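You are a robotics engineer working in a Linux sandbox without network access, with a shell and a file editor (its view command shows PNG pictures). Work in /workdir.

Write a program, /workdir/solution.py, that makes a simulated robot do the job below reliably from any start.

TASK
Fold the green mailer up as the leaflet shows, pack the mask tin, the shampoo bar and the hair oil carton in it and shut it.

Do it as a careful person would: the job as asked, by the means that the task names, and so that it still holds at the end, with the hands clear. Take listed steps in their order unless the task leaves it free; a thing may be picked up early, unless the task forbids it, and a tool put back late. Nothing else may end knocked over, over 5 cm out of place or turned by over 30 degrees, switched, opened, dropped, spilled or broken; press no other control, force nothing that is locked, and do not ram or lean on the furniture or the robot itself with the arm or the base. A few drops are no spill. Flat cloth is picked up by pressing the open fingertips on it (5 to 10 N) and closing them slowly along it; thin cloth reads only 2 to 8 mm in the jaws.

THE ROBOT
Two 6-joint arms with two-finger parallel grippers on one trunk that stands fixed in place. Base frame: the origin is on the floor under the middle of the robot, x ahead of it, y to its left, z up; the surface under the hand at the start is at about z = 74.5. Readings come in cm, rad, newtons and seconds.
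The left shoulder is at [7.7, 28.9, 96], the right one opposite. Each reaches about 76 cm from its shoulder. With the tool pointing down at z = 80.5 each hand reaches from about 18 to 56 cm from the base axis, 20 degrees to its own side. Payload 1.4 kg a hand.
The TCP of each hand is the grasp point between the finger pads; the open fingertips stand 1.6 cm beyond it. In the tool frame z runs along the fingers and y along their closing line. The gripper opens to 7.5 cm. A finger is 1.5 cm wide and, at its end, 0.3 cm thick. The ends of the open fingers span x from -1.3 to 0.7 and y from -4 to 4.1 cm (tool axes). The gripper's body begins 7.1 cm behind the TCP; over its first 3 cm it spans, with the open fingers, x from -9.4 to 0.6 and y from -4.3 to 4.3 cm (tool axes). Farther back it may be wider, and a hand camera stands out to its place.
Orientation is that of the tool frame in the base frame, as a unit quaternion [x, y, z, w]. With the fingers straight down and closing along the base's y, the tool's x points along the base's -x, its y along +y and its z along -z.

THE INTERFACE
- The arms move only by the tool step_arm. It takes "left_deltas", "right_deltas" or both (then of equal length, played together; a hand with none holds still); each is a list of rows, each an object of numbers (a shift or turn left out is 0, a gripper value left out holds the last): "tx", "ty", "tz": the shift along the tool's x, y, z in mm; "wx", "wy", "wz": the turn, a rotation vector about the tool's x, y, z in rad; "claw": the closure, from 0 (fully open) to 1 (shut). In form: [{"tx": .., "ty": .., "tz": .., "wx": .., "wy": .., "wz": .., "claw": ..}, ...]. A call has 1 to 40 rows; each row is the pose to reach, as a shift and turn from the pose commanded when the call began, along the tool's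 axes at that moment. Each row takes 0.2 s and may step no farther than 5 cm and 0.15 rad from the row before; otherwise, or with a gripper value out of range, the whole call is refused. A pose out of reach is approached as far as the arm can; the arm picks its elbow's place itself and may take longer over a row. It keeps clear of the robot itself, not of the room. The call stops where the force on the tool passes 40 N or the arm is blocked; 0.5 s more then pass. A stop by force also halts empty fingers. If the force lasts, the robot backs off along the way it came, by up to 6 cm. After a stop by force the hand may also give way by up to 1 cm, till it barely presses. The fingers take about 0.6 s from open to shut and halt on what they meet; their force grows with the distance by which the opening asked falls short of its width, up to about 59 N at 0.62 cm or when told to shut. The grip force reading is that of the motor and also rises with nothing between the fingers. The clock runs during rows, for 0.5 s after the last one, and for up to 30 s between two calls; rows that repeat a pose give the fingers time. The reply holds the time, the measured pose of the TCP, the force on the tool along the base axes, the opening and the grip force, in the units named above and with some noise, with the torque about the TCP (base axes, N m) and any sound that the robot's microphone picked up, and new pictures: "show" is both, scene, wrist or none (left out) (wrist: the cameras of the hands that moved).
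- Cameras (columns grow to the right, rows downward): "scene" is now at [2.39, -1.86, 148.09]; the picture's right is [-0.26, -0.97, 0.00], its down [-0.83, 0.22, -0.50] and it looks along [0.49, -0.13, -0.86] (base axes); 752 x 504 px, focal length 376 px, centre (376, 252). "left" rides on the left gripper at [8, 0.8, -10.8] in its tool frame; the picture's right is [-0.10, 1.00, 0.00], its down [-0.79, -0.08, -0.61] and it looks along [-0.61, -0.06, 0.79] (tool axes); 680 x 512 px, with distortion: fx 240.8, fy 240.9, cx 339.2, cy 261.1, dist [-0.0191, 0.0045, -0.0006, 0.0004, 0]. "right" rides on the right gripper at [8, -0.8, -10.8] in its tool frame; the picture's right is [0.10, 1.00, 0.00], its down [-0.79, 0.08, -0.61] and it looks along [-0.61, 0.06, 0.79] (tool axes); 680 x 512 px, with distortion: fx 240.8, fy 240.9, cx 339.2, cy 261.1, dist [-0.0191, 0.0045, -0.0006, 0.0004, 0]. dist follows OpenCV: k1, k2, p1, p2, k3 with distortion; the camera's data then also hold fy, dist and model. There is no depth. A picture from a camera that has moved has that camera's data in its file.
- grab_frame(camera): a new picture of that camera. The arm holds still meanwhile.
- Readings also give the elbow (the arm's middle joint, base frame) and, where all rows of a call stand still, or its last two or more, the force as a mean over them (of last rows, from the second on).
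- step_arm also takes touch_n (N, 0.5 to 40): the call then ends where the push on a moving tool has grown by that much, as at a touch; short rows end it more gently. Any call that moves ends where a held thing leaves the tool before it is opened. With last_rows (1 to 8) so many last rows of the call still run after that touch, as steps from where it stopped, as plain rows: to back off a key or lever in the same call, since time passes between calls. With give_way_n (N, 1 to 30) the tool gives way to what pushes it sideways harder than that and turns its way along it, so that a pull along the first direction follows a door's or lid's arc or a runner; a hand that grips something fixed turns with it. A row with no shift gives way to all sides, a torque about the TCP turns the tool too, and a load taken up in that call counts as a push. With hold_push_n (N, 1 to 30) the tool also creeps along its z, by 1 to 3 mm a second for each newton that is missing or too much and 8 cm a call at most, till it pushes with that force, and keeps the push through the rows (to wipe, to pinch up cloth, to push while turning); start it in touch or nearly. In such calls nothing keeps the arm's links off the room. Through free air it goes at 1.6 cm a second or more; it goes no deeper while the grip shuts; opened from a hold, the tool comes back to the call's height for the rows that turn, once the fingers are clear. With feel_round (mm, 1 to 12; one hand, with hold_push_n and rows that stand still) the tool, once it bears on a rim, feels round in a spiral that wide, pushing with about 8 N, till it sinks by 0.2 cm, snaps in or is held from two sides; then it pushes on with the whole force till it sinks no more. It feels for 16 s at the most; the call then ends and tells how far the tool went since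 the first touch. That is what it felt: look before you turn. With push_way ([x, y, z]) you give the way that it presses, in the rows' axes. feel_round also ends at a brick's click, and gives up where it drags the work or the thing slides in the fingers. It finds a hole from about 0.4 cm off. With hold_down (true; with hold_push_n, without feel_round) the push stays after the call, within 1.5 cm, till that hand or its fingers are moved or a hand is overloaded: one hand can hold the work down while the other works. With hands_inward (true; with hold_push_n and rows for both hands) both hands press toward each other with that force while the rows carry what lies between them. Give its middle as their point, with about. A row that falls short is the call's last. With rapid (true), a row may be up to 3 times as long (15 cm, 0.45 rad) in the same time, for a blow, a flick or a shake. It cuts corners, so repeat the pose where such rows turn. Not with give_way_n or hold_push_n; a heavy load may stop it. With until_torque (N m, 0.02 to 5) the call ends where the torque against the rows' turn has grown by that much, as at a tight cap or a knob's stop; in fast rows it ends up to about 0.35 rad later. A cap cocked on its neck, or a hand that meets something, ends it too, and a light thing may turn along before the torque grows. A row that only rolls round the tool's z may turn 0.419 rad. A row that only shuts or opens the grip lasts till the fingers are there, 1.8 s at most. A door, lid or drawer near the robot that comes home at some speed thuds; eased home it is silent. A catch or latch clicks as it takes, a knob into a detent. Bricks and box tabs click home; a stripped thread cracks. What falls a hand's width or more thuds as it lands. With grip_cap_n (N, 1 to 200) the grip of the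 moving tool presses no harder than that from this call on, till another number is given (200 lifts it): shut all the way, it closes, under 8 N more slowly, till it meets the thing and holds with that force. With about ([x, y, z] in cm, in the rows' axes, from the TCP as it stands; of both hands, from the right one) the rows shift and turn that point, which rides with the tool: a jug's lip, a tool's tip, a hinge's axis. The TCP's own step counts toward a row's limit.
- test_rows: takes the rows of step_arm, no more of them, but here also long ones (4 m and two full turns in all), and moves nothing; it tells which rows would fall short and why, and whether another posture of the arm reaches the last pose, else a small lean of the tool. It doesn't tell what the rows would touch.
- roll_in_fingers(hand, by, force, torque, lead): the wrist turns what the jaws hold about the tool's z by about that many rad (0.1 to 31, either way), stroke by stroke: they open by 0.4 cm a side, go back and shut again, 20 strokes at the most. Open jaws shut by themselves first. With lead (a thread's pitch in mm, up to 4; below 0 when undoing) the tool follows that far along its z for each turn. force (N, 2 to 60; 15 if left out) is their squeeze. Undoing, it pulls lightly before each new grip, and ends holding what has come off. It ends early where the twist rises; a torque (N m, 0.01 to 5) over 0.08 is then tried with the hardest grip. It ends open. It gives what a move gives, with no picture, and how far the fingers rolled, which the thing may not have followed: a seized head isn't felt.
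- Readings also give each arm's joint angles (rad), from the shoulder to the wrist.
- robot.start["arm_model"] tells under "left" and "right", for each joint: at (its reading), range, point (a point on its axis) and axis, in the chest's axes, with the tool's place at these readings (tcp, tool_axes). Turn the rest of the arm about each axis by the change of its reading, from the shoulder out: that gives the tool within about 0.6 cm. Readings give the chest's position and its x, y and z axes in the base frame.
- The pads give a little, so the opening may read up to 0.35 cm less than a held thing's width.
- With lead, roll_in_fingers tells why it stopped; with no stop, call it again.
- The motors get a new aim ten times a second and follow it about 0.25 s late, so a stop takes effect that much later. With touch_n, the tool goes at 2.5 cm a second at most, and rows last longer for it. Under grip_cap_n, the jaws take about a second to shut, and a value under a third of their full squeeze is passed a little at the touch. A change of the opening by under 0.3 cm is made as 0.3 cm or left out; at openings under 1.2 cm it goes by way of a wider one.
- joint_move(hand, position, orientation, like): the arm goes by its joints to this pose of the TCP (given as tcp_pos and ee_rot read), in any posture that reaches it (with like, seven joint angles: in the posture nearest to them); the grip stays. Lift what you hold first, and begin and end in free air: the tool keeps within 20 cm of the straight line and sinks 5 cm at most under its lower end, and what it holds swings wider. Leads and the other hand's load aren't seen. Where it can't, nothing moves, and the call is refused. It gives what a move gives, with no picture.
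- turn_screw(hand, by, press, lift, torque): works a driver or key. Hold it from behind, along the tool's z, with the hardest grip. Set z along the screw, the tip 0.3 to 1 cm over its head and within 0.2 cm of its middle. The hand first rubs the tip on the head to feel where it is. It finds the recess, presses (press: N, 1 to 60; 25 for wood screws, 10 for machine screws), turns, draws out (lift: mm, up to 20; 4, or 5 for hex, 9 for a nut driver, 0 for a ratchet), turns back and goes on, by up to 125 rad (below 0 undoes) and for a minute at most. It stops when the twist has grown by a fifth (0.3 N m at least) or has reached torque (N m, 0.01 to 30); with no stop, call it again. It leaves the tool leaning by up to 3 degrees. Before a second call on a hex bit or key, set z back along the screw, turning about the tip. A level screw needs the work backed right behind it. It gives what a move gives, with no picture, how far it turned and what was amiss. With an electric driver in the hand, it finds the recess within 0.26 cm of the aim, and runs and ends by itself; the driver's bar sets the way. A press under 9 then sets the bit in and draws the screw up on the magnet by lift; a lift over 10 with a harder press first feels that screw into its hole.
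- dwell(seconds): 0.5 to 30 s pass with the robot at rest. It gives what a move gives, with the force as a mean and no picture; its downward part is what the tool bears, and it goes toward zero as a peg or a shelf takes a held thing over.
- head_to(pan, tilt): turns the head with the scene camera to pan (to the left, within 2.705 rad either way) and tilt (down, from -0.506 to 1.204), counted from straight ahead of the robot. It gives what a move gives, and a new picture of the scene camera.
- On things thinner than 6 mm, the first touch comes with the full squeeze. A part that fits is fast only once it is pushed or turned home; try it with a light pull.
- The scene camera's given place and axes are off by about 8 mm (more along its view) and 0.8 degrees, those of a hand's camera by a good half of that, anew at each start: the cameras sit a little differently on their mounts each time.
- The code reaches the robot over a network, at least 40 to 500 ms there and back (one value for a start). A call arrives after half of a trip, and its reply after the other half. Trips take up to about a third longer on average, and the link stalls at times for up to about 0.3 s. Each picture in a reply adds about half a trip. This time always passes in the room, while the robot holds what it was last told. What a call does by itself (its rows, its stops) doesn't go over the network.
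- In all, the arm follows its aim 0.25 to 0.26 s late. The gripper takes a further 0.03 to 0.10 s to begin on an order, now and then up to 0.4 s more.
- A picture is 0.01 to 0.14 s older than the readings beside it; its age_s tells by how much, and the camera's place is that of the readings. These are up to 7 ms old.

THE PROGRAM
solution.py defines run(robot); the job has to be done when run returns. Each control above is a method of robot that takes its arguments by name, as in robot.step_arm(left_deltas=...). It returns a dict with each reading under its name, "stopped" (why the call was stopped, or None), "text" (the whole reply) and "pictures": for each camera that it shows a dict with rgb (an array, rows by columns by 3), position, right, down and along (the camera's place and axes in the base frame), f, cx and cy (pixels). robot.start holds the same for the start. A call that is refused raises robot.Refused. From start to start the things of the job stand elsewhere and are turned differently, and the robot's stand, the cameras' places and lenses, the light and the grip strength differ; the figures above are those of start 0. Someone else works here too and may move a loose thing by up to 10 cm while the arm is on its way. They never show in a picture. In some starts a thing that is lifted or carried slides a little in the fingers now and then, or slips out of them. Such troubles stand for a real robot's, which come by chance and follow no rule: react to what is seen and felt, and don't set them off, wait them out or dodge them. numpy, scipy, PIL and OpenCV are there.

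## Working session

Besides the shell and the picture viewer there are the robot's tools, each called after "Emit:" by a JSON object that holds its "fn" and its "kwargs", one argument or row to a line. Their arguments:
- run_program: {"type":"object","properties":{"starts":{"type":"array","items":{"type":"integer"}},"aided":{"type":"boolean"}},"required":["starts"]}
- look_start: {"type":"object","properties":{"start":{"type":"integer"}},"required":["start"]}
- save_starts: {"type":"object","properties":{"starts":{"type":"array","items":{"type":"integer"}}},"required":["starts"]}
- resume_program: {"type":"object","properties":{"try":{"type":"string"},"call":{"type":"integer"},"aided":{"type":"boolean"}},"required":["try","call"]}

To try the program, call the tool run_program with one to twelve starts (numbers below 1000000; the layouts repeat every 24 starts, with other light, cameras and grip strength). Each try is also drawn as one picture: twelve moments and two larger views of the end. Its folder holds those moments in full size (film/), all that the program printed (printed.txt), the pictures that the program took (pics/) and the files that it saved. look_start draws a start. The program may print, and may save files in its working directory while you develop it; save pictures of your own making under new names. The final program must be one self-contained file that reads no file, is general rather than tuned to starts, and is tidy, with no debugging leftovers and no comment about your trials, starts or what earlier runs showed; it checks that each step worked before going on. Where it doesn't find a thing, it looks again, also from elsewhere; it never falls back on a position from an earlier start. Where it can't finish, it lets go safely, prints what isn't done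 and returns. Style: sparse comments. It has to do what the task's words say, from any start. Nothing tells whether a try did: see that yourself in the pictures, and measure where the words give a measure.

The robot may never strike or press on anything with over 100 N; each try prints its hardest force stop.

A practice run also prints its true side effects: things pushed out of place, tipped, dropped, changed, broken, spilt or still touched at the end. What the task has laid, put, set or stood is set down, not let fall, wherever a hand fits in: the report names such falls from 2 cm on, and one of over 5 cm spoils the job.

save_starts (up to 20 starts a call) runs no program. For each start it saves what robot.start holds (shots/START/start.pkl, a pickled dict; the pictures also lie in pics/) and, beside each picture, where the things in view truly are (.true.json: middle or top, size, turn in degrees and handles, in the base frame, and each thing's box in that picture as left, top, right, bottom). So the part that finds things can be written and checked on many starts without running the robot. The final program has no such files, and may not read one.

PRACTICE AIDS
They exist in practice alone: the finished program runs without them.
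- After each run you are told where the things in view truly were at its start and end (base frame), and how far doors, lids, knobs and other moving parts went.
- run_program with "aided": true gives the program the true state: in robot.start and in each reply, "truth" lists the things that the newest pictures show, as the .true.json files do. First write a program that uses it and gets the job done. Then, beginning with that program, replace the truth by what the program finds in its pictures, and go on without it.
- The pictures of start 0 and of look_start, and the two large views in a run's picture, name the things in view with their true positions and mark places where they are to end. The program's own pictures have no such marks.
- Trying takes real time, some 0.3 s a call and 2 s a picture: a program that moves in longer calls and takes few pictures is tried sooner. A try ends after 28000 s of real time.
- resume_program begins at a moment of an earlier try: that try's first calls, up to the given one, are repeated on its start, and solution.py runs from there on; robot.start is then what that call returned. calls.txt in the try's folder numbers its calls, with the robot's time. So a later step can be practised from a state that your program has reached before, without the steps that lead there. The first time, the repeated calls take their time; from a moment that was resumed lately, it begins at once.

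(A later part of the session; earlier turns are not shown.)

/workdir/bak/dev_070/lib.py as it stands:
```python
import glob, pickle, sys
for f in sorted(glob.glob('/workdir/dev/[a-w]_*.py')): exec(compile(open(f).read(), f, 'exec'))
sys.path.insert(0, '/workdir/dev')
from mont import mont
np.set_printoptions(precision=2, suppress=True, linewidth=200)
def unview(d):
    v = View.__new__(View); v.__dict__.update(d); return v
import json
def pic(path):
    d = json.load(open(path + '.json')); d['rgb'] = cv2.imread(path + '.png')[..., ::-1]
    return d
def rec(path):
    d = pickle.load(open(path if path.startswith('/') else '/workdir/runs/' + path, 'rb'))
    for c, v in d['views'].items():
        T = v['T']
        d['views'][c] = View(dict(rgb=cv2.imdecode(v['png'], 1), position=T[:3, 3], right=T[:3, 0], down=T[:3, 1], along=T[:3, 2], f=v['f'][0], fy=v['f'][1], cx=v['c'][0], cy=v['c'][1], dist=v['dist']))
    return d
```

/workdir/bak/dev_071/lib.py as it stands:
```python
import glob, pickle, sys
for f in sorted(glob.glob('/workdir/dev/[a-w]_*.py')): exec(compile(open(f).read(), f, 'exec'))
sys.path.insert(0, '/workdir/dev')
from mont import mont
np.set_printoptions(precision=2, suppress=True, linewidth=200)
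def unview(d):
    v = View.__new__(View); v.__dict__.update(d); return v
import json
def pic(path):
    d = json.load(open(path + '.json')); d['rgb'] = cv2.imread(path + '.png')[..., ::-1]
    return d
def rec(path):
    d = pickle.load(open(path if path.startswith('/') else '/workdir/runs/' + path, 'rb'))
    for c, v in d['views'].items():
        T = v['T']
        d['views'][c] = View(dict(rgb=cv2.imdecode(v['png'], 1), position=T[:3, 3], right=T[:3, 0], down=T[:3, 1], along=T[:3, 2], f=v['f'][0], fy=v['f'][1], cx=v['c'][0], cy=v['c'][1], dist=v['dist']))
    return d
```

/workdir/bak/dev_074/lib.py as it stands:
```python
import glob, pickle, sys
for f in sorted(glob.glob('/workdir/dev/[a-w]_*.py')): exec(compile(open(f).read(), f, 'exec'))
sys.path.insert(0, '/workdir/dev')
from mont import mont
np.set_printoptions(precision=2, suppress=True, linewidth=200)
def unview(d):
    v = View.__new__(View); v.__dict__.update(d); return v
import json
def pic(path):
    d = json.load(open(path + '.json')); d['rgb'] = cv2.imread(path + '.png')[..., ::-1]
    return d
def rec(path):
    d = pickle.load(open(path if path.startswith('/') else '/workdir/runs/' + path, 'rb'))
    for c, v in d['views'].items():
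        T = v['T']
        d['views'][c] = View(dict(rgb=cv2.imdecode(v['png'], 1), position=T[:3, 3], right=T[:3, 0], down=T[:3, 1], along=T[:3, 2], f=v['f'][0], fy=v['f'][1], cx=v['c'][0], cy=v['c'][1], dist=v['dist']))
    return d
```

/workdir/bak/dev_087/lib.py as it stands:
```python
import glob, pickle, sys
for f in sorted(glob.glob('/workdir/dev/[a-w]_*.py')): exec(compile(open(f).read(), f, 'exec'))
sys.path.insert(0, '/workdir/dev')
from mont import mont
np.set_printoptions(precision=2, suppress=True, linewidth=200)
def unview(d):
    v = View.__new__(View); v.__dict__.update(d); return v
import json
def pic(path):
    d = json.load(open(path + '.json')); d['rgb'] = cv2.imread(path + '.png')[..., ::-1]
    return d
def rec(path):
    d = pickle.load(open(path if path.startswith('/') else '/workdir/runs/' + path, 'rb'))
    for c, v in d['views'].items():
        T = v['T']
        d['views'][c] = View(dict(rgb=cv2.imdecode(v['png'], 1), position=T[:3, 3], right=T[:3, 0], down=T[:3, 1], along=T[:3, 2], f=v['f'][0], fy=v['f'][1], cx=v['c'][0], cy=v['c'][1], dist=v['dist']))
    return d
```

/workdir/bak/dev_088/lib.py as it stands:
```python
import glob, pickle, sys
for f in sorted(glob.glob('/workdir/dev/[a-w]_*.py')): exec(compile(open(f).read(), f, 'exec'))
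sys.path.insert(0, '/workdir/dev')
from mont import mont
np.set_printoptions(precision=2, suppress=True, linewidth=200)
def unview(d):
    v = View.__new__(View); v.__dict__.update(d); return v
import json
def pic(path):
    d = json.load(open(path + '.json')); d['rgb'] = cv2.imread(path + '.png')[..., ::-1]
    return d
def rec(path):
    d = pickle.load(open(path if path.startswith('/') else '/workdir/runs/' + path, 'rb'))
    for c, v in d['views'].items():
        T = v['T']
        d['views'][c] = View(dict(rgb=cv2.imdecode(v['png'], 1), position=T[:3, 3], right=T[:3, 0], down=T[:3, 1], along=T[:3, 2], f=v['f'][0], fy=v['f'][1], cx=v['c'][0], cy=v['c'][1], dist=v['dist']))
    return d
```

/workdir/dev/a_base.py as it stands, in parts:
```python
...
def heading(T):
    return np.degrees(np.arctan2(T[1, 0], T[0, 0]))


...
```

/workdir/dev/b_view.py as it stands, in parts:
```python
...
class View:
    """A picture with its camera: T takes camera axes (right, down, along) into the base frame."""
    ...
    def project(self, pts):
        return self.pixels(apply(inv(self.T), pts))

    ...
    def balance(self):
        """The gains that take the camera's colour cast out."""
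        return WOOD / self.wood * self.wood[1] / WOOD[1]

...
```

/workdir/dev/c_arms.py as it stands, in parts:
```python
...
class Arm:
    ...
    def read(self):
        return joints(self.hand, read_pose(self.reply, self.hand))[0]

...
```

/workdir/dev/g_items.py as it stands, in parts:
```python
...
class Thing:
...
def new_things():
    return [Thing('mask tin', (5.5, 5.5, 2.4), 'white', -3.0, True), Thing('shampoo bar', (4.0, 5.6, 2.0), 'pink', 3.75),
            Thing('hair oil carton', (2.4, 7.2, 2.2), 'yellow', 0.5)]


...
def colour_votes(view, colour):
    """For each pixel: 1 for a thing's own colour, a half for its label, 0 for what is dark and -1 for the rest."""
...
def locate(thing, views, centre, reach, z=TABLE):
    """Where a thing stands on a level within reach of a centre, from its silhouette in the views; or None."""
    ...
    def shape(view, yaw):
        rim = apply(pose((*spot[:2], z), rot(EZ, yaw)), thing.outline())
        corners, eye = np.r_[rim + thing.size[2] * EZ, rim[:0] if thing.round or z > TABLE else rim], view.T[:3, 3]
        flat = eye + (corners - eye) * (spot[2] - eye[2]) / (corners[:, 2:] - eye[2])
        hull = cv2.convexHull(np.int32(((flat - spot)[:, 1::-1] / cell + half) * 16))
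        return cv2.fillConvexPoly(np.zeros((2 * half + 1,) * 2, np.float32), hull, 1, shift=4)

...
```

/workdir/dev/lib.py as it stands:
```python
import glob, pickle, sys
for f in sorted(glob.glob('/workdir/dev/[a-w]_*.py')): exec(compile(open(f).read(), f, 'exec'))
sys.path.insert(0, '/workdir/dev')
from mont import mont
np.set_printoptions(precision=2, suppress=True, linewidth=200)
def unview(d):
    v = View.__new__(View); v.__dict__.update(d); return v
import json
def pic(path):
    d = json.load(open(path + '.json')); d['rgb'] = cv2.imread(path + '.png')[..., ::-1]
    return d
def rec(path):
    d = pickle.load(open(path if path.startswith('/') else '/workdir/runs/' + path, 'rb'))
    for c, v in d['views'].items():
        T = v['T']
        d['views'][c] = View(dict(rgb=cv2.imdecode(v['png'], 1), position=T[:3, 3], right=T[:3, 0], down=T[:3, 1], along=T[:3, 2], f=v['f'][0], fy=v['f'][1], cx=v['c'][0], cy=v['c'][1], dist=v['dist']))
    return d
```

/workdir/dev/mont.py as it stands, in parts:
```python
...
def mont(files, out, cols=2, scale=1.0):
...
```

```bash
cd /workdir
ls runs/096_start106/pics | grep png | tail -32 | tr '\n' ' '; cat dev/mont.py; sed -n 1,110p dev/b_view.py
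```

```text
439_left.png 440_right.png 442_scene.png 443_left.png 444_right.png 445_scene.png 446_scene.png 447_left.png 448_right.png 451_scene.png 452_left.png 453_right.png 456_right.png 461_scene.png 462_left.png 463_right.png 466_scene.png 467_left.png 468_right.png 469_scene.png 470_scene.png 471_left.png 472_right.png 475_scene.png 476_left.png 477_right.png 480_scene.png 481_left.png 482_right.png 485_scene.png 486_left.png 487_right.png import sys, cv2, numpy as np, glob
def mont(files, out, cols=2, scale=1.0):
    ims=[]
    for f in files:
        im=cv2.imread(f) if isinstance(f,str) else f
        im=cv2.resize(im,None,fx=scale,fy=scale,interpolation=cv2.INTER_AREA if scale<1 else cv2.INTER_CUBIC)
        if isinstance(f,str): cv2.putText(im,f.split('/')[-1][:-4],(4,16),0,0.5,(0,0,255),1)
        ims.append(im)
    H=max(i.shape[0] for i in ims);W=max(i.shape[1] for i in ims)
    rows=(len(ims)+cols-1)//cols
    M=np.zeros((H*rows,W*cols,3),np.uint8)
    for k,i in enumerate(ims): M[k//cols*H:k//cols*H+i.shape[0],k%cols*W:k%cols*W+i.shape[1]]=i
    cv2.imwrite(out,M)
if __name__=='__main__':
    mont(sys.argv[3:],'/workdir/tmp/m.png',int(sys.argv[1]),float(sys.argv[2]))


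# ---------------------------------------------------------------- pictures

WOOD = np.float32([193, 163, 126])


class View:
    """A picture with its camera: T takes camera axes (right, down, along) into the base frame."""

    def __init__(self, pic, gains=1):
        self.rgb = np.float32(pic['rgb']) * np.float32(gains)
        U, _, V = np.linalg.svd(np.column_stack([pic['right'], pic['down'], pic['along']]))
        self.T = self.given = pose(pic['position'], U @ V)
        self.f = np.array([pic['f'], pic.get('fy', pic['f'])])
        self.c = np.array([pic['cx'], pic['cy']])
        self.dist = np.array(pic.get('dist', np.zeros(5)), float)
        self.green = self.rgb[..., 1] - self.rgb[..., 0]
        self.tint = self.green / (self.rgb.sum(2) + 30)

    def pixels(self, P):
        z = np.maximum(P[..., 2], 1e-3)
        x, y = np.clip(P[..., 0] / z, -2.2, 2.2), np.clip(P[..., 1] / z, -2.2, 2.2)
        k1, k2, p1, p2, k3 = self.dist
        r2 = x * x + y * y
        g = 1 + r2 * (k1 + r2 * (k2 + r2 * k3))
        return np.stack([x * g + 2 * p1 * x * y + p2 * (r2 + 2 * x * x),
                         y * g + p1 * (r2 + 2 * y * y) + 2 * p2 * x * y], -1) * self.f + self.c

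    def project(self, pts):
        return self.pixels(apply(inv(self.T), pts))

    def sample(self, image, pts, outside=0.0):
        uv = self.project(pts).astype(np.float32)
        return cv2.remap(image, uv[..., 0], uv[..., 1], cv2.INTER_LINEAR, borderValue=(outside,) * 4)

    @cached_property
    def wood(self):
        """The colour of the table's wood in this picture, or its usual one if little of it shows."""
        seen = self.sample(cv2.blur(self.rgb, (3, 3)), level(np.arange(28, 70), np.arange(-45, 45))).reshape(-1, 3)
        red, green, blue = seen.T
        wood = seen[(red > 0.9 * green) & (red > 1.06 * blue) & (green > 65)]
        return np.median(wood, axis=0) if len(wood) > 20 else WOOD

    def balance(self):
        """The gains that take the camera's colour cast out."""
        return WOOD / self.wood * self.wood[1] / WOOD[1]

    @cached_property
    def features(self):
        return cv2.GaussianBlur(np.dstack([self.tint, self.green, np.log(self.rgb[..., :2] + 10)]), (0, 0), 0.6)

    @cached_property
    def tones(self):
        """Log red over green, green over blue and brightness, each less that of the table's wood."""
        L = np.log((cv2.GaussianBlur(self.rgb, (0, 0), 0.6) + 6) / (self.wood + 6))
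        return np.dstack([L[..., 0] - L[..., 1], L[..., 1] - L[..., 2], L[..., 1]])


def level(xs, ys, z=TABLE):
    return np.stack(np.broadcast_arrays(xs[:, None], ys[None], z), -1).astype(float)


# ---------------------------------------------------------------- the flat blank

RIGHT_HALF = [
    [(1.2, -11.95), (9.3, -11.95)], [(9.8, -11.68), (12.14, -11.68), (14.77, -10.2), (14.77, -6.5)],
    [(14.9, -5.82), (16.0, -5.82)], [(16.9, -5.39), (23, -5.1), (23, -4.2)], [(23, -1.8), (23, 1.8)],
    [(23, 4.2), (23, 5.1), (16.9, 5.39)], [(16, 5.82), (14.9, 5.82)],
    [(14.77, 6.5), (14.77, 10.2), (12.14, 11.68), (10.3, 11.68)],
    [(10, 12.55), (11, 13.11), (12, 13.99), (13, 15.18), (14.14, 16.91), (14.14, 20.46), (9, 22.28)],
    [(8.28, 23.3), (8.28, 26.47), (8.11, 27.33), (7.62, 28.06), (6.89, 28.55), (6.03, 28.72), (0, 28.72)]]
SILHOUETTE = np.array([(x, y, 0) for x, y in both_halves(sum(RIGHT_HALF, []))])


def blank_outline():
    pts, ways = [], []
    for run in RIGHT_HALF:
        for a, b in zip(np.array(run), np.array(run[1:])):
            n = int(np.ceil(np.linalg.norm(b - a) / 0.3))
            pts += list(a + (np.arange(n)[:, None] + 0.5) / n * (b - a))
            ways += [unit([(b - a)[1], (a - b)[0]])] * n
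    pts, ways = np.c_[pts, np.full(len(pts), HALF_BOARD)], np.c_[ways, np.zeros(len(ways))]
    return np.r_[pts, pts * [-1, 1, 1]], np.r_[ways, ways * [-1, 1, 1]]


def outline_hits(view, C, reach):
    """Where green turns to wood across the outline, for the mailer at C in camera axes."""
    P, N = blank_outline()
    uv = view.pixels(apply(C, P))
    t = view.pixels(apply(C, P + 0.05 * np.cross(EZ, N))) - uv
    n = t[:, ::-1] * [1, -1] / (np.linalg.norm(t, axis=1, keepdims=True) + 1e-9)
    n *= np.sign(((view.pixels(apply(C, P + 0.05 * N)) - uv) * n).sum(1, keepdims=True))
    s = np.arange(-reach - 4, reach + 4.01, 0.5)
    Q = (uv[:, None] + s[None, :, None] * n[:, None]).T[::-1]
    green, tint = (map_coordinates(im, Q, order=1, cval=np.nan).T for im in (view.green, view.tint))
    drop = -gaussian_filter1d(np.nan_to_num(green), 1.5, axis=1, order=1)
    score = np.zeros_like(drop)
    score[:, 8:-8] = (tint[:, :-16] > 0.06) & (tint[:, 16:] < -0.025)
    score *= drop * (1 - 0.5 * np.abs(s) / (reach + 4))
    i, k = np.arange(len(P)), np.clip(score.argmax(1), 1, len(s) - 2)
    a, b, c = drop[i, k - 1], drop[i, k], drop[i, k + 1]
    off = s[k] + 0.5 * np.clip(0.5 * (a - c) / (a - 2 * b + c - 1e-9), -1, 1)
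    good = (score[i, k] > 1.2) & (apply(C, P)[:, 2] > 2)
    return P[good], (uv + off[:, None] * n)[good], n[good]


def fit_blank(view, M, reaches=(40, 25, 15, 8, 5, 3, 3)):
    """The flat blank's pose in camera axes, refined from M, and that fit's information matrix; or None."""
    C = inv(view.T) @ M
```

View /workdir/runs/096_start106/film.png

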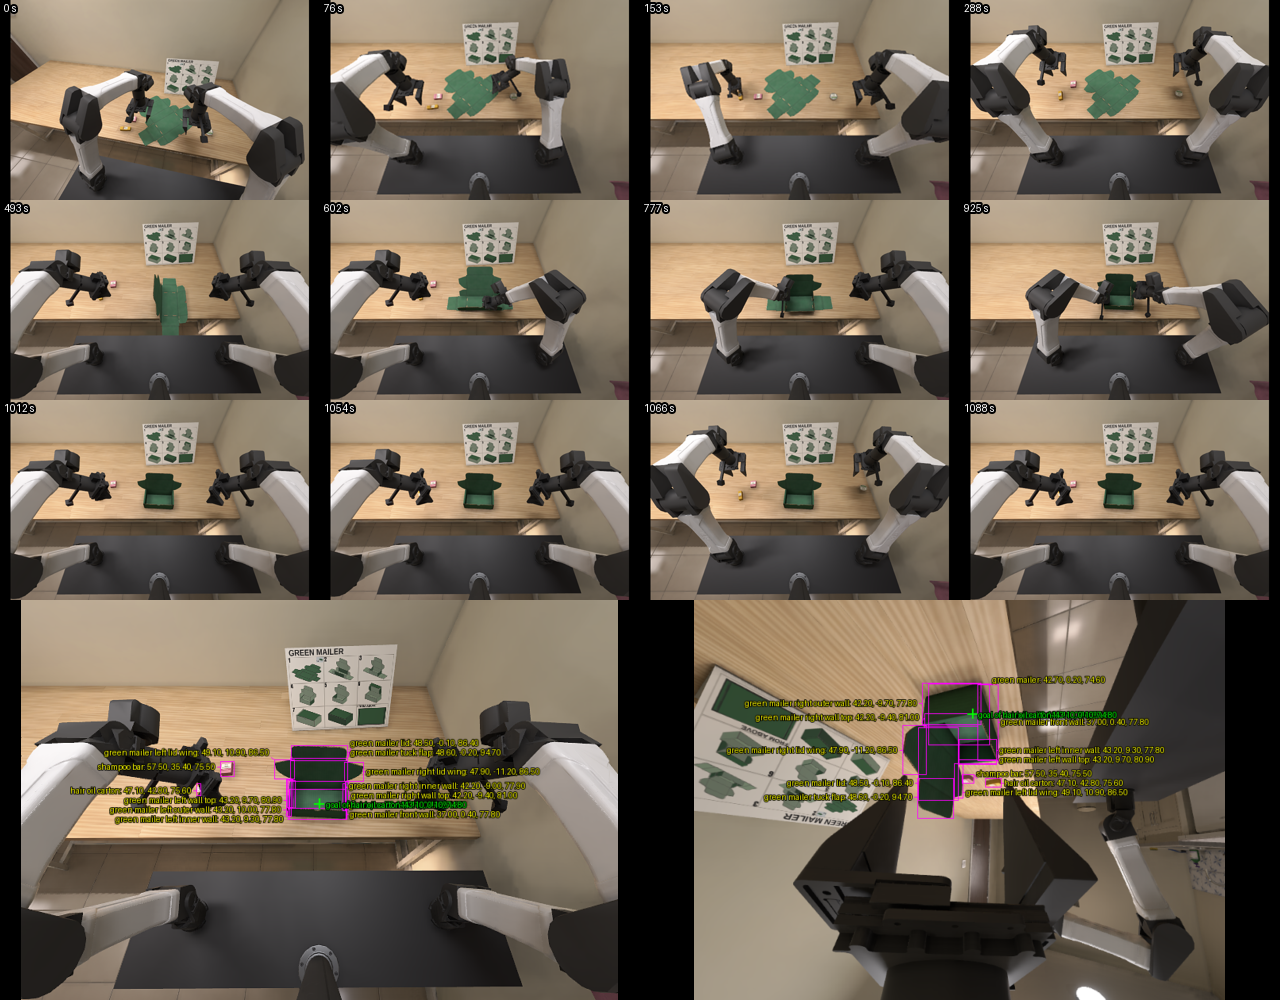

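```bash
cd /workdir; P=runs/096_start106/pics; ls $P | grep png | tail -48 | head -16 | tr '\n' ' '; python3 dev/mont.py 3 0.62 $P/456_right.png $P/475_scene.png $P/477_right.png $P/480_scene.png $P/482_right.png $P/436_right.png 2>&1 | tail -1; ls $P | grep right.png | tail -16 | tr '\n' ' '
```

```text
377_right.png 393_scene.png 394_left.png 395_right.png 397_left.png 400_scene.png 401_left.png 402_right.png 410_scene.png 411_left.png 412_right.png 431_scene.png 432_left.png 433_right.png 435_right.png 438_scene.png 
395_right.png 402_right.png 412_right.png 433_right.png 435_right.png 440_right.png 444_right.png 448_right.png 453_right.png 456_right.png 463_right.png 468_right.png 472_right.png 477_right.png 482_right.png 487_right.png 
```

```bash
cd /workdir; P=runs/096_start106/pics; python3 dev/mont.py 3 0.62 $P/435_right.png $P/456_right.png $P/453_right.png $P/475_scene.png $P/477_right.png $P/482_right.png 2>&1 | tail -1
```

```text
(no output)
```

View /workdir/tmp/m.png

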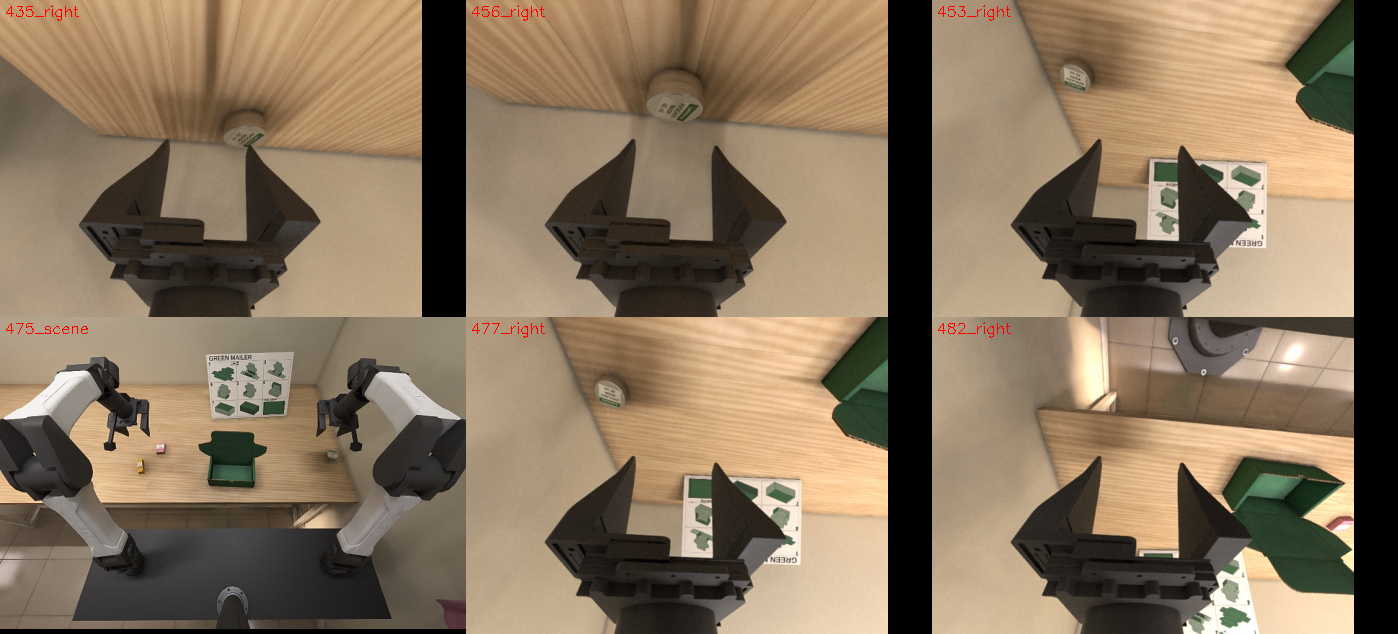

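```bash
cd /workdir; cat > tmp/v106.py <<'E'
exec(open('/workdir/dev/lib.py').read())
P='/workdir/runs/096_start106/pics/'
first={c:sorted(glob.glob(P+f'*_{c}.png'))[1][:-4] for c in ('scene','right','left')}
print(first)
g={c:View(pic(first[c])).balance() for c in first}
tin=new_things()[0]; ims=[]
old=fit_thing
def fit_thing(*a,**k):
    r=old(*a,**k); print('     fit',round(r[0],2),r[1][:2,3]); return r
for n in ('435_right','456_right','453_right','475_scene','477_right','451_scene'):
    v=View(pic(P+n),g[n.split('_')[1]])
    print(n,v.wood); print('  ->',None if (T:=locate(tin,[v],np.array([52,-46.]),12)) is None else T[:2,3])
    vt=colour_votes(v,'white'); uv=v.project(np.array([[53.2,-48.3,76.9]]))[0].astype(int)
    im=np.uint8(np.clip(v.rgb[...,::-1],0,255)); m=np.dstack([(vt+1)*127]*3).astype(np.uint8)
    x0,y0=np.clip(uv-110,0,[im.shape[1]-220,im.shape[0]-220])
    ims+=[np.vstack([im[y0:y0+220,x0:x0+220],m[y0:y0+220,x0:x0+220]])]
mont(ims,'/workdir/tmp/m.png',6,1.0)
E
python3 tmp/v106.py
```

```text
{'scene': '/workdir/runs/096_start106/pics/002_scene', 'right': '/workdir/runs/096_start106/pics/041_right', 'left': '/workdir/runs/096_start106/pics/004_left'}
435_right [170.33 139.86 103.94]
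  -> None
456_right [163.1  130.73  96.54]
  -> None
453_right [209.06 175.51 136.36]
     fit 1.0 [ 54.7 -49.2]
  -> [ 54.7 -49.2]
475_scene [171.45 144.45 111.94]
     fit 0.98 [ 53.8 -47.8]
     fit -0.1 [ 61.2 -55.7]
  -> [ 53.8 -47.8]
477_right [215.51 181.28 141.18]
     fit 1.0 [ 54.7 -49.2]
  -> [ 54.7 -49.2]
451_scene [171.36 144.44 111.94]
     fit 0.98 [ 53.7 -47.8]
     fit -0.07 [ 60.9 -55.6]
  -> [ 53.7 -47.8]
```

View /workdir/tmp/m.png

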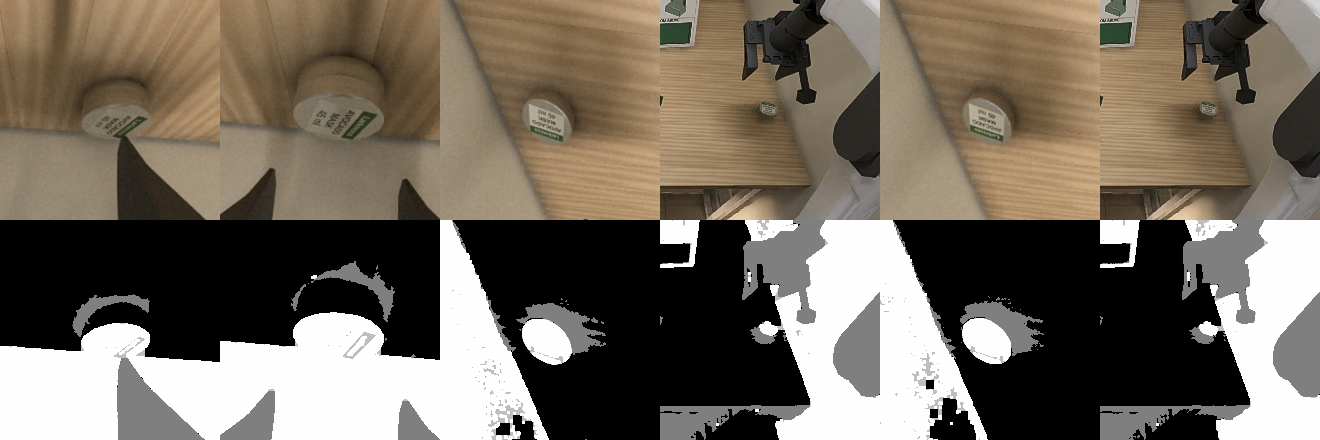

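```bash
cd /workdir; P=runs/096_start108/pics; ls $P | grep png | head -90 | tr '\n' ' '; sed -n 110,152p dev/b_view.py
```

```text
000_left.png 000_right.png 000_scene.png 002_scene.png 003_scene.png 004_left.png 006_left.png 009_left.png 011_left.png 014_left.png 016_left.png 019_left.png 021_left.png 024_left.png 026_left.png 029_left.png 032_left.png 034_left.png 037_left.png 039_left.png 042_right.png 044_right.png 047_right.png 050_right.png 052_right.png 055_right.png 058_right.png 060_right.png 063_right.png 065_right.png 068_right.png 070_right.png 073_right.png 075_right.png 078_right.png 080_scene.png 081_scene.png 082_scene.png 083_left.png 084_right.png 088_right.png 111_right.png 115_scene.png 116_left.png 117_right.png 121_left.png 143_left.png 146_scene.png 147_left.png 148_right.png 151_left.png 155_scene.png 156_left.png 157_right.png 159_scene.png 160_left.png 161_right.png 162_scene.png 163_left.png 164_right.png 167_left.png 170_scene.png 171_left.png 172_right.png 174_scene.png 175_left.png 176_right.png 177_scene.png 178_left.png 179_right.png 182_left.png 204_left.png 206_scene.png 207_left.png 208_right.png 209_scene.png 210_left.png 211_right.png 214_scene.png 215_left.png 216_right.png 221_right.png 229_scene.png 230_left.png 231_right.png 235_right.png 243_scene.png 244_left.png 245_right.png 248_right.png     C = inv(view.T) @ M
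    for reach in reaches:
        P, hits, n = outline_hits(view, C, reach)
        if len(P) < 80:
            return None
        for _ in range(3):
            def misses(x):
                return ((view.pixels(apply(small(x) @ C, P)) - hits) * n).sum(1)
            r = misses(np.zeros(6))
            J = np.array([(misses(1e-4 * e) - r) / 1e-4 for e in np.eye(6)]).T
            w = 1 / (1 + (r / max(0.6, reach / 4)) ** 2)
            H = J.T @ (J * w[:, None])
            C = small(-np.linalg.solve(H + np.diag([1, 1, 1, 0.12, 0.12, 0.12]) * (reach / 3) ** 2, J.T @ (w * r))) @ C
    return (C, H) if np.mean(np.abs(r) < 0.7) > 0.8 else None


def search_blank(view):
    """The flat blank's rough pose, from its silhouette at any heading; or None."""
    cell = 0.5
    grid = level(np.arange(-15, 110, cell), np.arange(-75, 75, cell))
    tint = view.sample(view.tint, grid)
    votes = (tint > 0.06).astype(np.float32) - (tint < -0.04)
    half, best = 62, (0, None)
    for yaw in range(0, 360, 3):
        shape = np.zeros((2 * half + 1, 2 * half + 1), np.uint8)
        corners = (SILHOUETTE @ rot(EZ, yaw).T)[:, :2] / cell + half
        cv2.fillPoly(shape, [np.round(corners[:, ::-1] * 16).astype(np.int32)], 1, shift=4)
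        _, score, _, (j, i) = cv2.minMaxLoc(cv2.matchTemplate(votes, shape.astype(np.float32), cv2.TM_CCORR))
        if score / shape.sum() > best[0]:
            best = score / shape.sum(), lying(*grid[i + half, j + half, :2], yaw)
    return best[1] if best[0] > 0.6 else None


# ---------------------------------------------------------------- the table

def first_step(tones, places):
    """The first place at which the wood suddenly gives way to something paler or darker, else the last one."""
    rows = np.ma.median(np.ma.masked_invalid(tones), axis=1).filled(np.nan)
    wood = np.c_[rows[:, 0] + rows[:, 1], rows[:, 2]] / [0.11, 0.3]
    drop = np.nan_to_num(np.minimum(wood[:-5], wood[1:-4]) - np.maximum(wood[4:-1], wood[5:])).max(1)
    return places[np.argmax(drop > 1) + 3] if drop.max() > 1 else places[-1]
```

```bash
cd /workdir; P=runs/096_start108/pics; python3 dev/mont.py 3 0.62 $P/151_left.png $P/167_left.png $P/182_left.png $P/162_scene.png $P/177_scene.png $P/204_left.png
```

```text
(no output)
```

View /workdir/tmp/m.png

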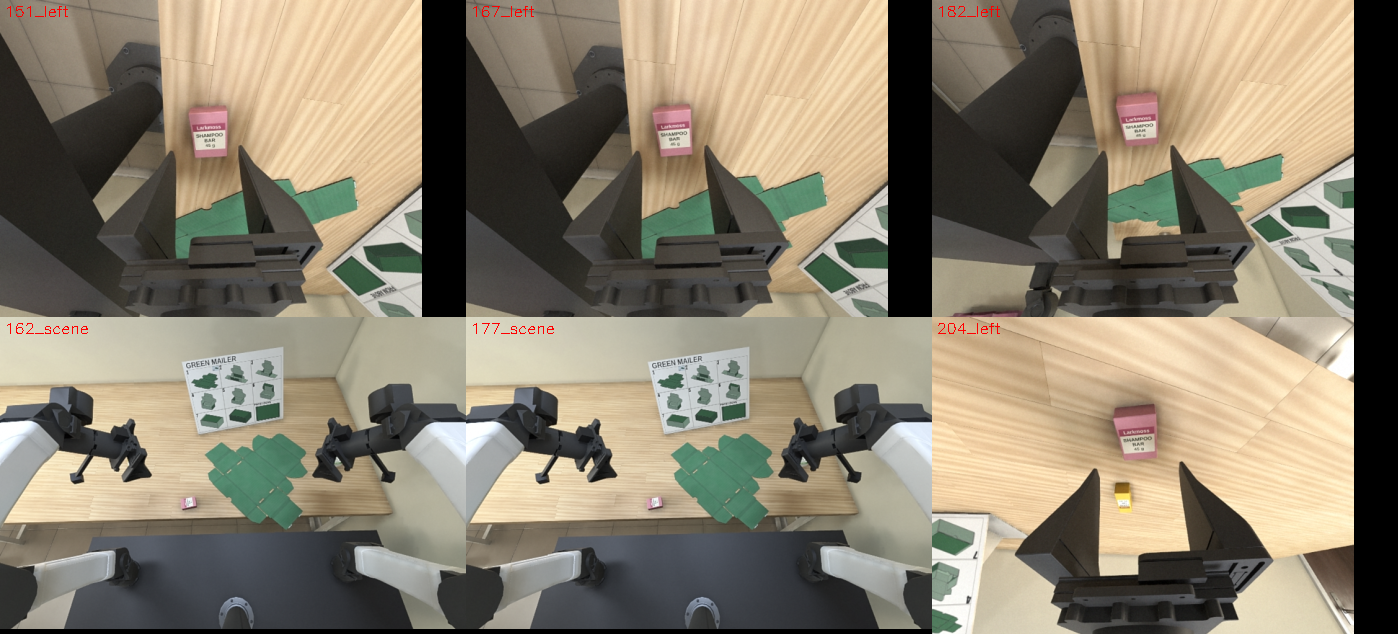

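```bash
cd /workdir; cat > tmp/v108.py <<'E'
exec(open('/workdir/dev/lib.py').read())
P='/workdir/runs/096_start108/pics/'
g={'left':View(pic(P+'004_left')).balance()}
bar=new_things()[1]; ims=[]
old=fit_thing
def fit_thing(*a,**k):
    r=old(*a,**k); print('     fit',round(r[0],2),r[1][:2,3],round(heading(r[1]))); return r
for n in ('151_left','167_left','182_left'):
    v=View(pic(P+n),g[n.split('_')[1]])
    print(n,v.wood); print('  ->',None if (T:=locate(bar,[v],np.array([30.3,17.2]),12)) is None else T[:2,3])
    vt=colour_votes(v,'pink'); uv=v.project(np.array([[30.3,17.2,76.5]]))[0].astype(int)
    im=np.uint8(np.clip(v.rgb[...,::-1],0,255)); m=np.dstack([(vt+1)*127]*3).astype(np.uint8)
    x0,y0=np.clip(uv-130,0,[im.shape[1]-260,im.shape[0]-260])
    ims+=[np.vstack([im[y0:y0+260,x0:x0+260],m[y0:y0+260,x0:x0+260]])]
mont(ims,'/workdir/tmp/m.png',6,1.2)
E
python3 tmp/v108.py; ls tmp/*.py | tr '\n' ' '; grep -l "locate(" tmp/*.py
```

```text
151_left [95.07 89.07 79.84]
     fit 0.53 [29.5 15.5] 14
     fit 0.51 [29.5 15.2] 12
  -> None
167_left [94.24 87.19 79.04]
     fit 0.51 [29.4 15.5] 14
     fit 0.5 [29.5 15.2] 14
  -> None
182_left [208.64 176.27 135.11]
     fit 0.98 [29.5 15.6] 12
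     fit 0.96 [29.7 14.8] 12
  -> [29.5 15.6]
tmp/ba.py tmp/before_wrap.py tmp/c2.py tmp/c3.py tmp/c4.py tmp/cal.py tmp/cast.py tmp/cast2.py tmp/cl.py tmp/cl2.py tmp/clear.py tmp/col.py tmp/crops.py tmp/cs.py tmp/cu.py tmp/e2_lock.py tmp/ed1.py tmp/f.py tmp/fing.py tmp/flip.py tmp/g.py tmp/g_lid_055.py tmp/geo.py tmp/ins.py tmp/ins2.py tmp/ins3.py tmp/k.py tmp/kin0.py tmp/lay.py tmp/loc.py tmp/lr.py tmp/mk_tables.py tmp/o1.py tmp/o2.py tmp/pairs.py tmp/pp.py tmp/r.py tmp/r90.py tmp/reach.py tmp/rect.py tmp/reg.py tmp/rl.py tmp/sheet.py tmp/t.py tmp/t1.py tmp/t2.py tmp/t3.py tmp/t4.py tmp/t48.py tmp/t5.py tmp/t6.py tmp/top.py tmp/top2.py tmp/v1.py tmp/v106.py tmp/v108.py tmp/v2.py tmp/v3.py tmp/v4.py tmp/v5.py tmp/v6.py tmp/w1.py tmp/wg.py tmp/before_wrap.py
tmp/loc.py
tmp/reg.py
tmp/t.py
tmp/t2.py
tmp/t4.py
tmp/v106.py
tmp/v108.py
```

View /workdir/tmp/m.png

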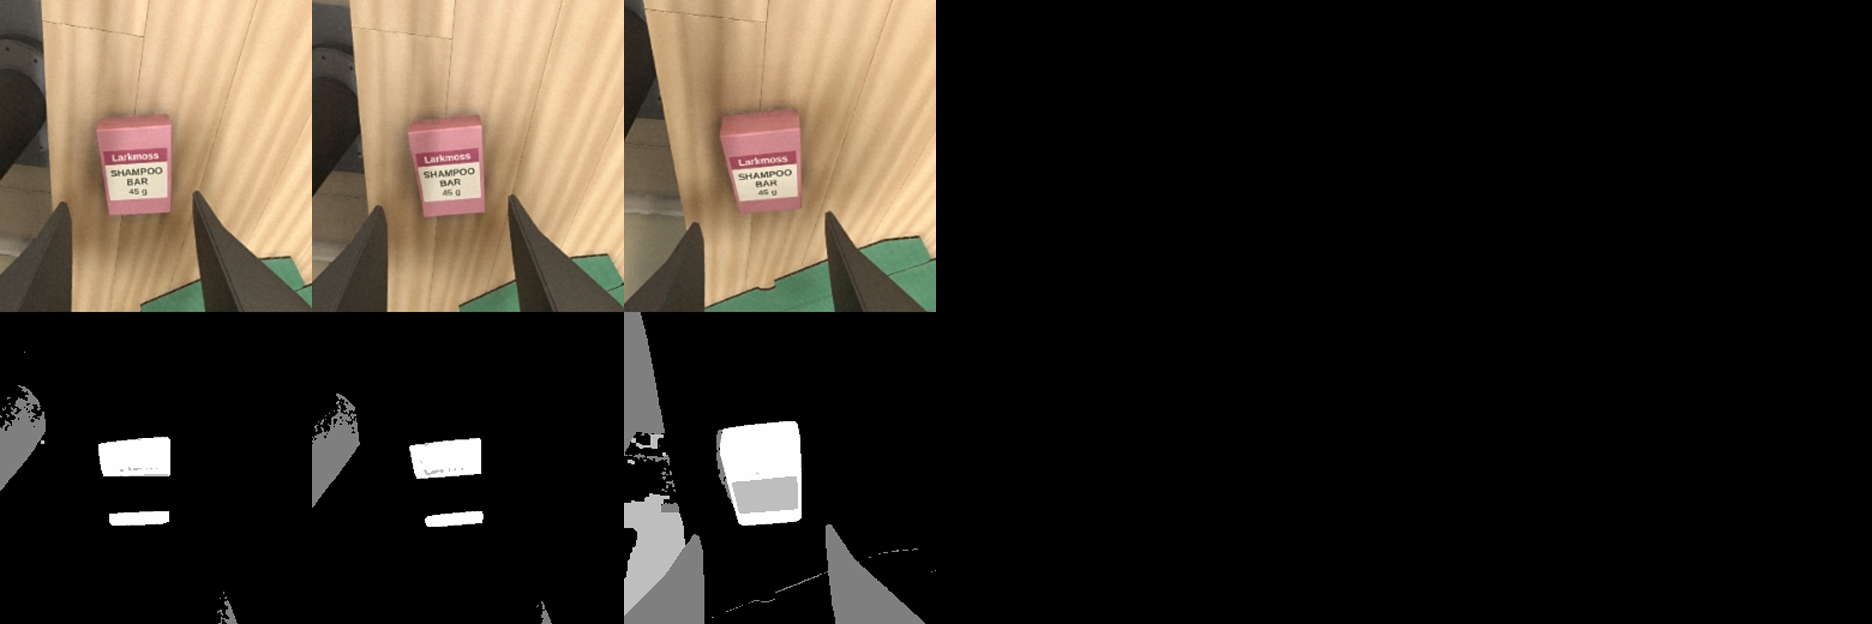

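```bash
cd /workdir; cat tmp/reg.py; grep -n "\.wood\|\.tones\|locate(\|fit_thing(\|colour_votes(\|table.room" dev/[a-w]_*.py; ls runs/*/rec_*.pkl | wc -l
```

```text
import sys
exec(open('/workdir/dev/recs.py').read())
import pickle, glob, re
from multiprocessing import Pool
def one(f):
    d = pickle.load(open(f, 'rb')); out = []
    for bal in (False, True):
        vs = rec_views(d, bal)
        if d['tag'] == 'observe':
            seen = Sighting(list(vs.values()), d['arms']); box = seen.fit(Mailer(*d['prior'])); true = true_box(d)
            out.append([0, seen.share(box), gap(box.M, true.M)[0], max(abs(box.angle[n] - true.angle[n]) for n in CREASES)])
        elif d['tag'] == 'thing':
            ths = [th for th in new_things() if len(vs) > 1 or th.name == d['name']]
            out.append([1, sum(locate(th, list(vs.values()), d['centre'], d['reach'], d['z']) is None for th in ths), 0, 0])
    return out
fs = sorted(glob.glob('/workdir/runs/074_start*/rec_*.pkl'))
res = Pool(2).map(one, fs); fs = [f for f, r in zip(fs, res) if r]; r = np.array([x for x in res if x])
o = r[r[:, 0, 0] == 0]; print('obs', len(o)); np.set_printoptions(precision=2, suppress=True)
for k in (0, 1): print(np.percentile(o[:, k, 1:], [1, 10, 50, 90, 99], axis=0).T)
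print('things missed', r[r[:, 0, 0] == 1][:, :, 1].sum(0))
for f, x in zip(fs, r):
    if x[0, 0] == 0 and abs(x[0, 3] - x[1, 3]) > 6: print(f[14:], x[:, 1:].ravel())
dev/b_view.py:47:        return WOOD / self.wood * self.wood[1] / WOOD[1]
dev/b_view.py:56:        L = np.log((cv2.GaussianBlur(self.rgb, (0, 0), 0.6) + 6) / (self.wood + 6))
dev/b_view.py:159:            tones = view.sample(view.tones, grid, np.nan)
dev/c_arms.py:178:        return min(slab_gap(parts) - 0.5, self.table.room(np.array(parts[:2]), parts[2]) - 1 if self.table else np.inf)
dev/g_items.py:47:def colour_votes(view, colour):
dev/g_items.py:49:    red, blue, light = np.moveaxis(view.tones, -1, 0)
dev/g_items.py:62:def locate(thing, views, centre, reach, z=TABLE):
dev/g_items.py:64:    votes, top = [colour_votes(view, thing.colour) for view in views], z + thing.size[2] * (1 if thing.round else 0.5)
dev/g_items.py:75:            best = max(best, fit_thing(thing, views, votes, grid[i, j], z), key=lambda found: found[0])
dev/g_items.py:79:def fit_thing(thing, views, votes, spot, z, yaws=range(-90, 90, 12)):
dev/g_items.py:153:    seen = locate(thing, [rig.look(hand)], before[:2, 3], 12, before[2, 3])
dev/g_items.py:207:    sure, T = fit_thing(thing, [view], [colour_votes(view, thing.colour)], spot, z, [heading(thing.T)])
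dev/j_job.py:34:            found = [(thing, locate(thing, views, (low + high) / 2, (high - low) / 2)) for thing in things]
2339
```

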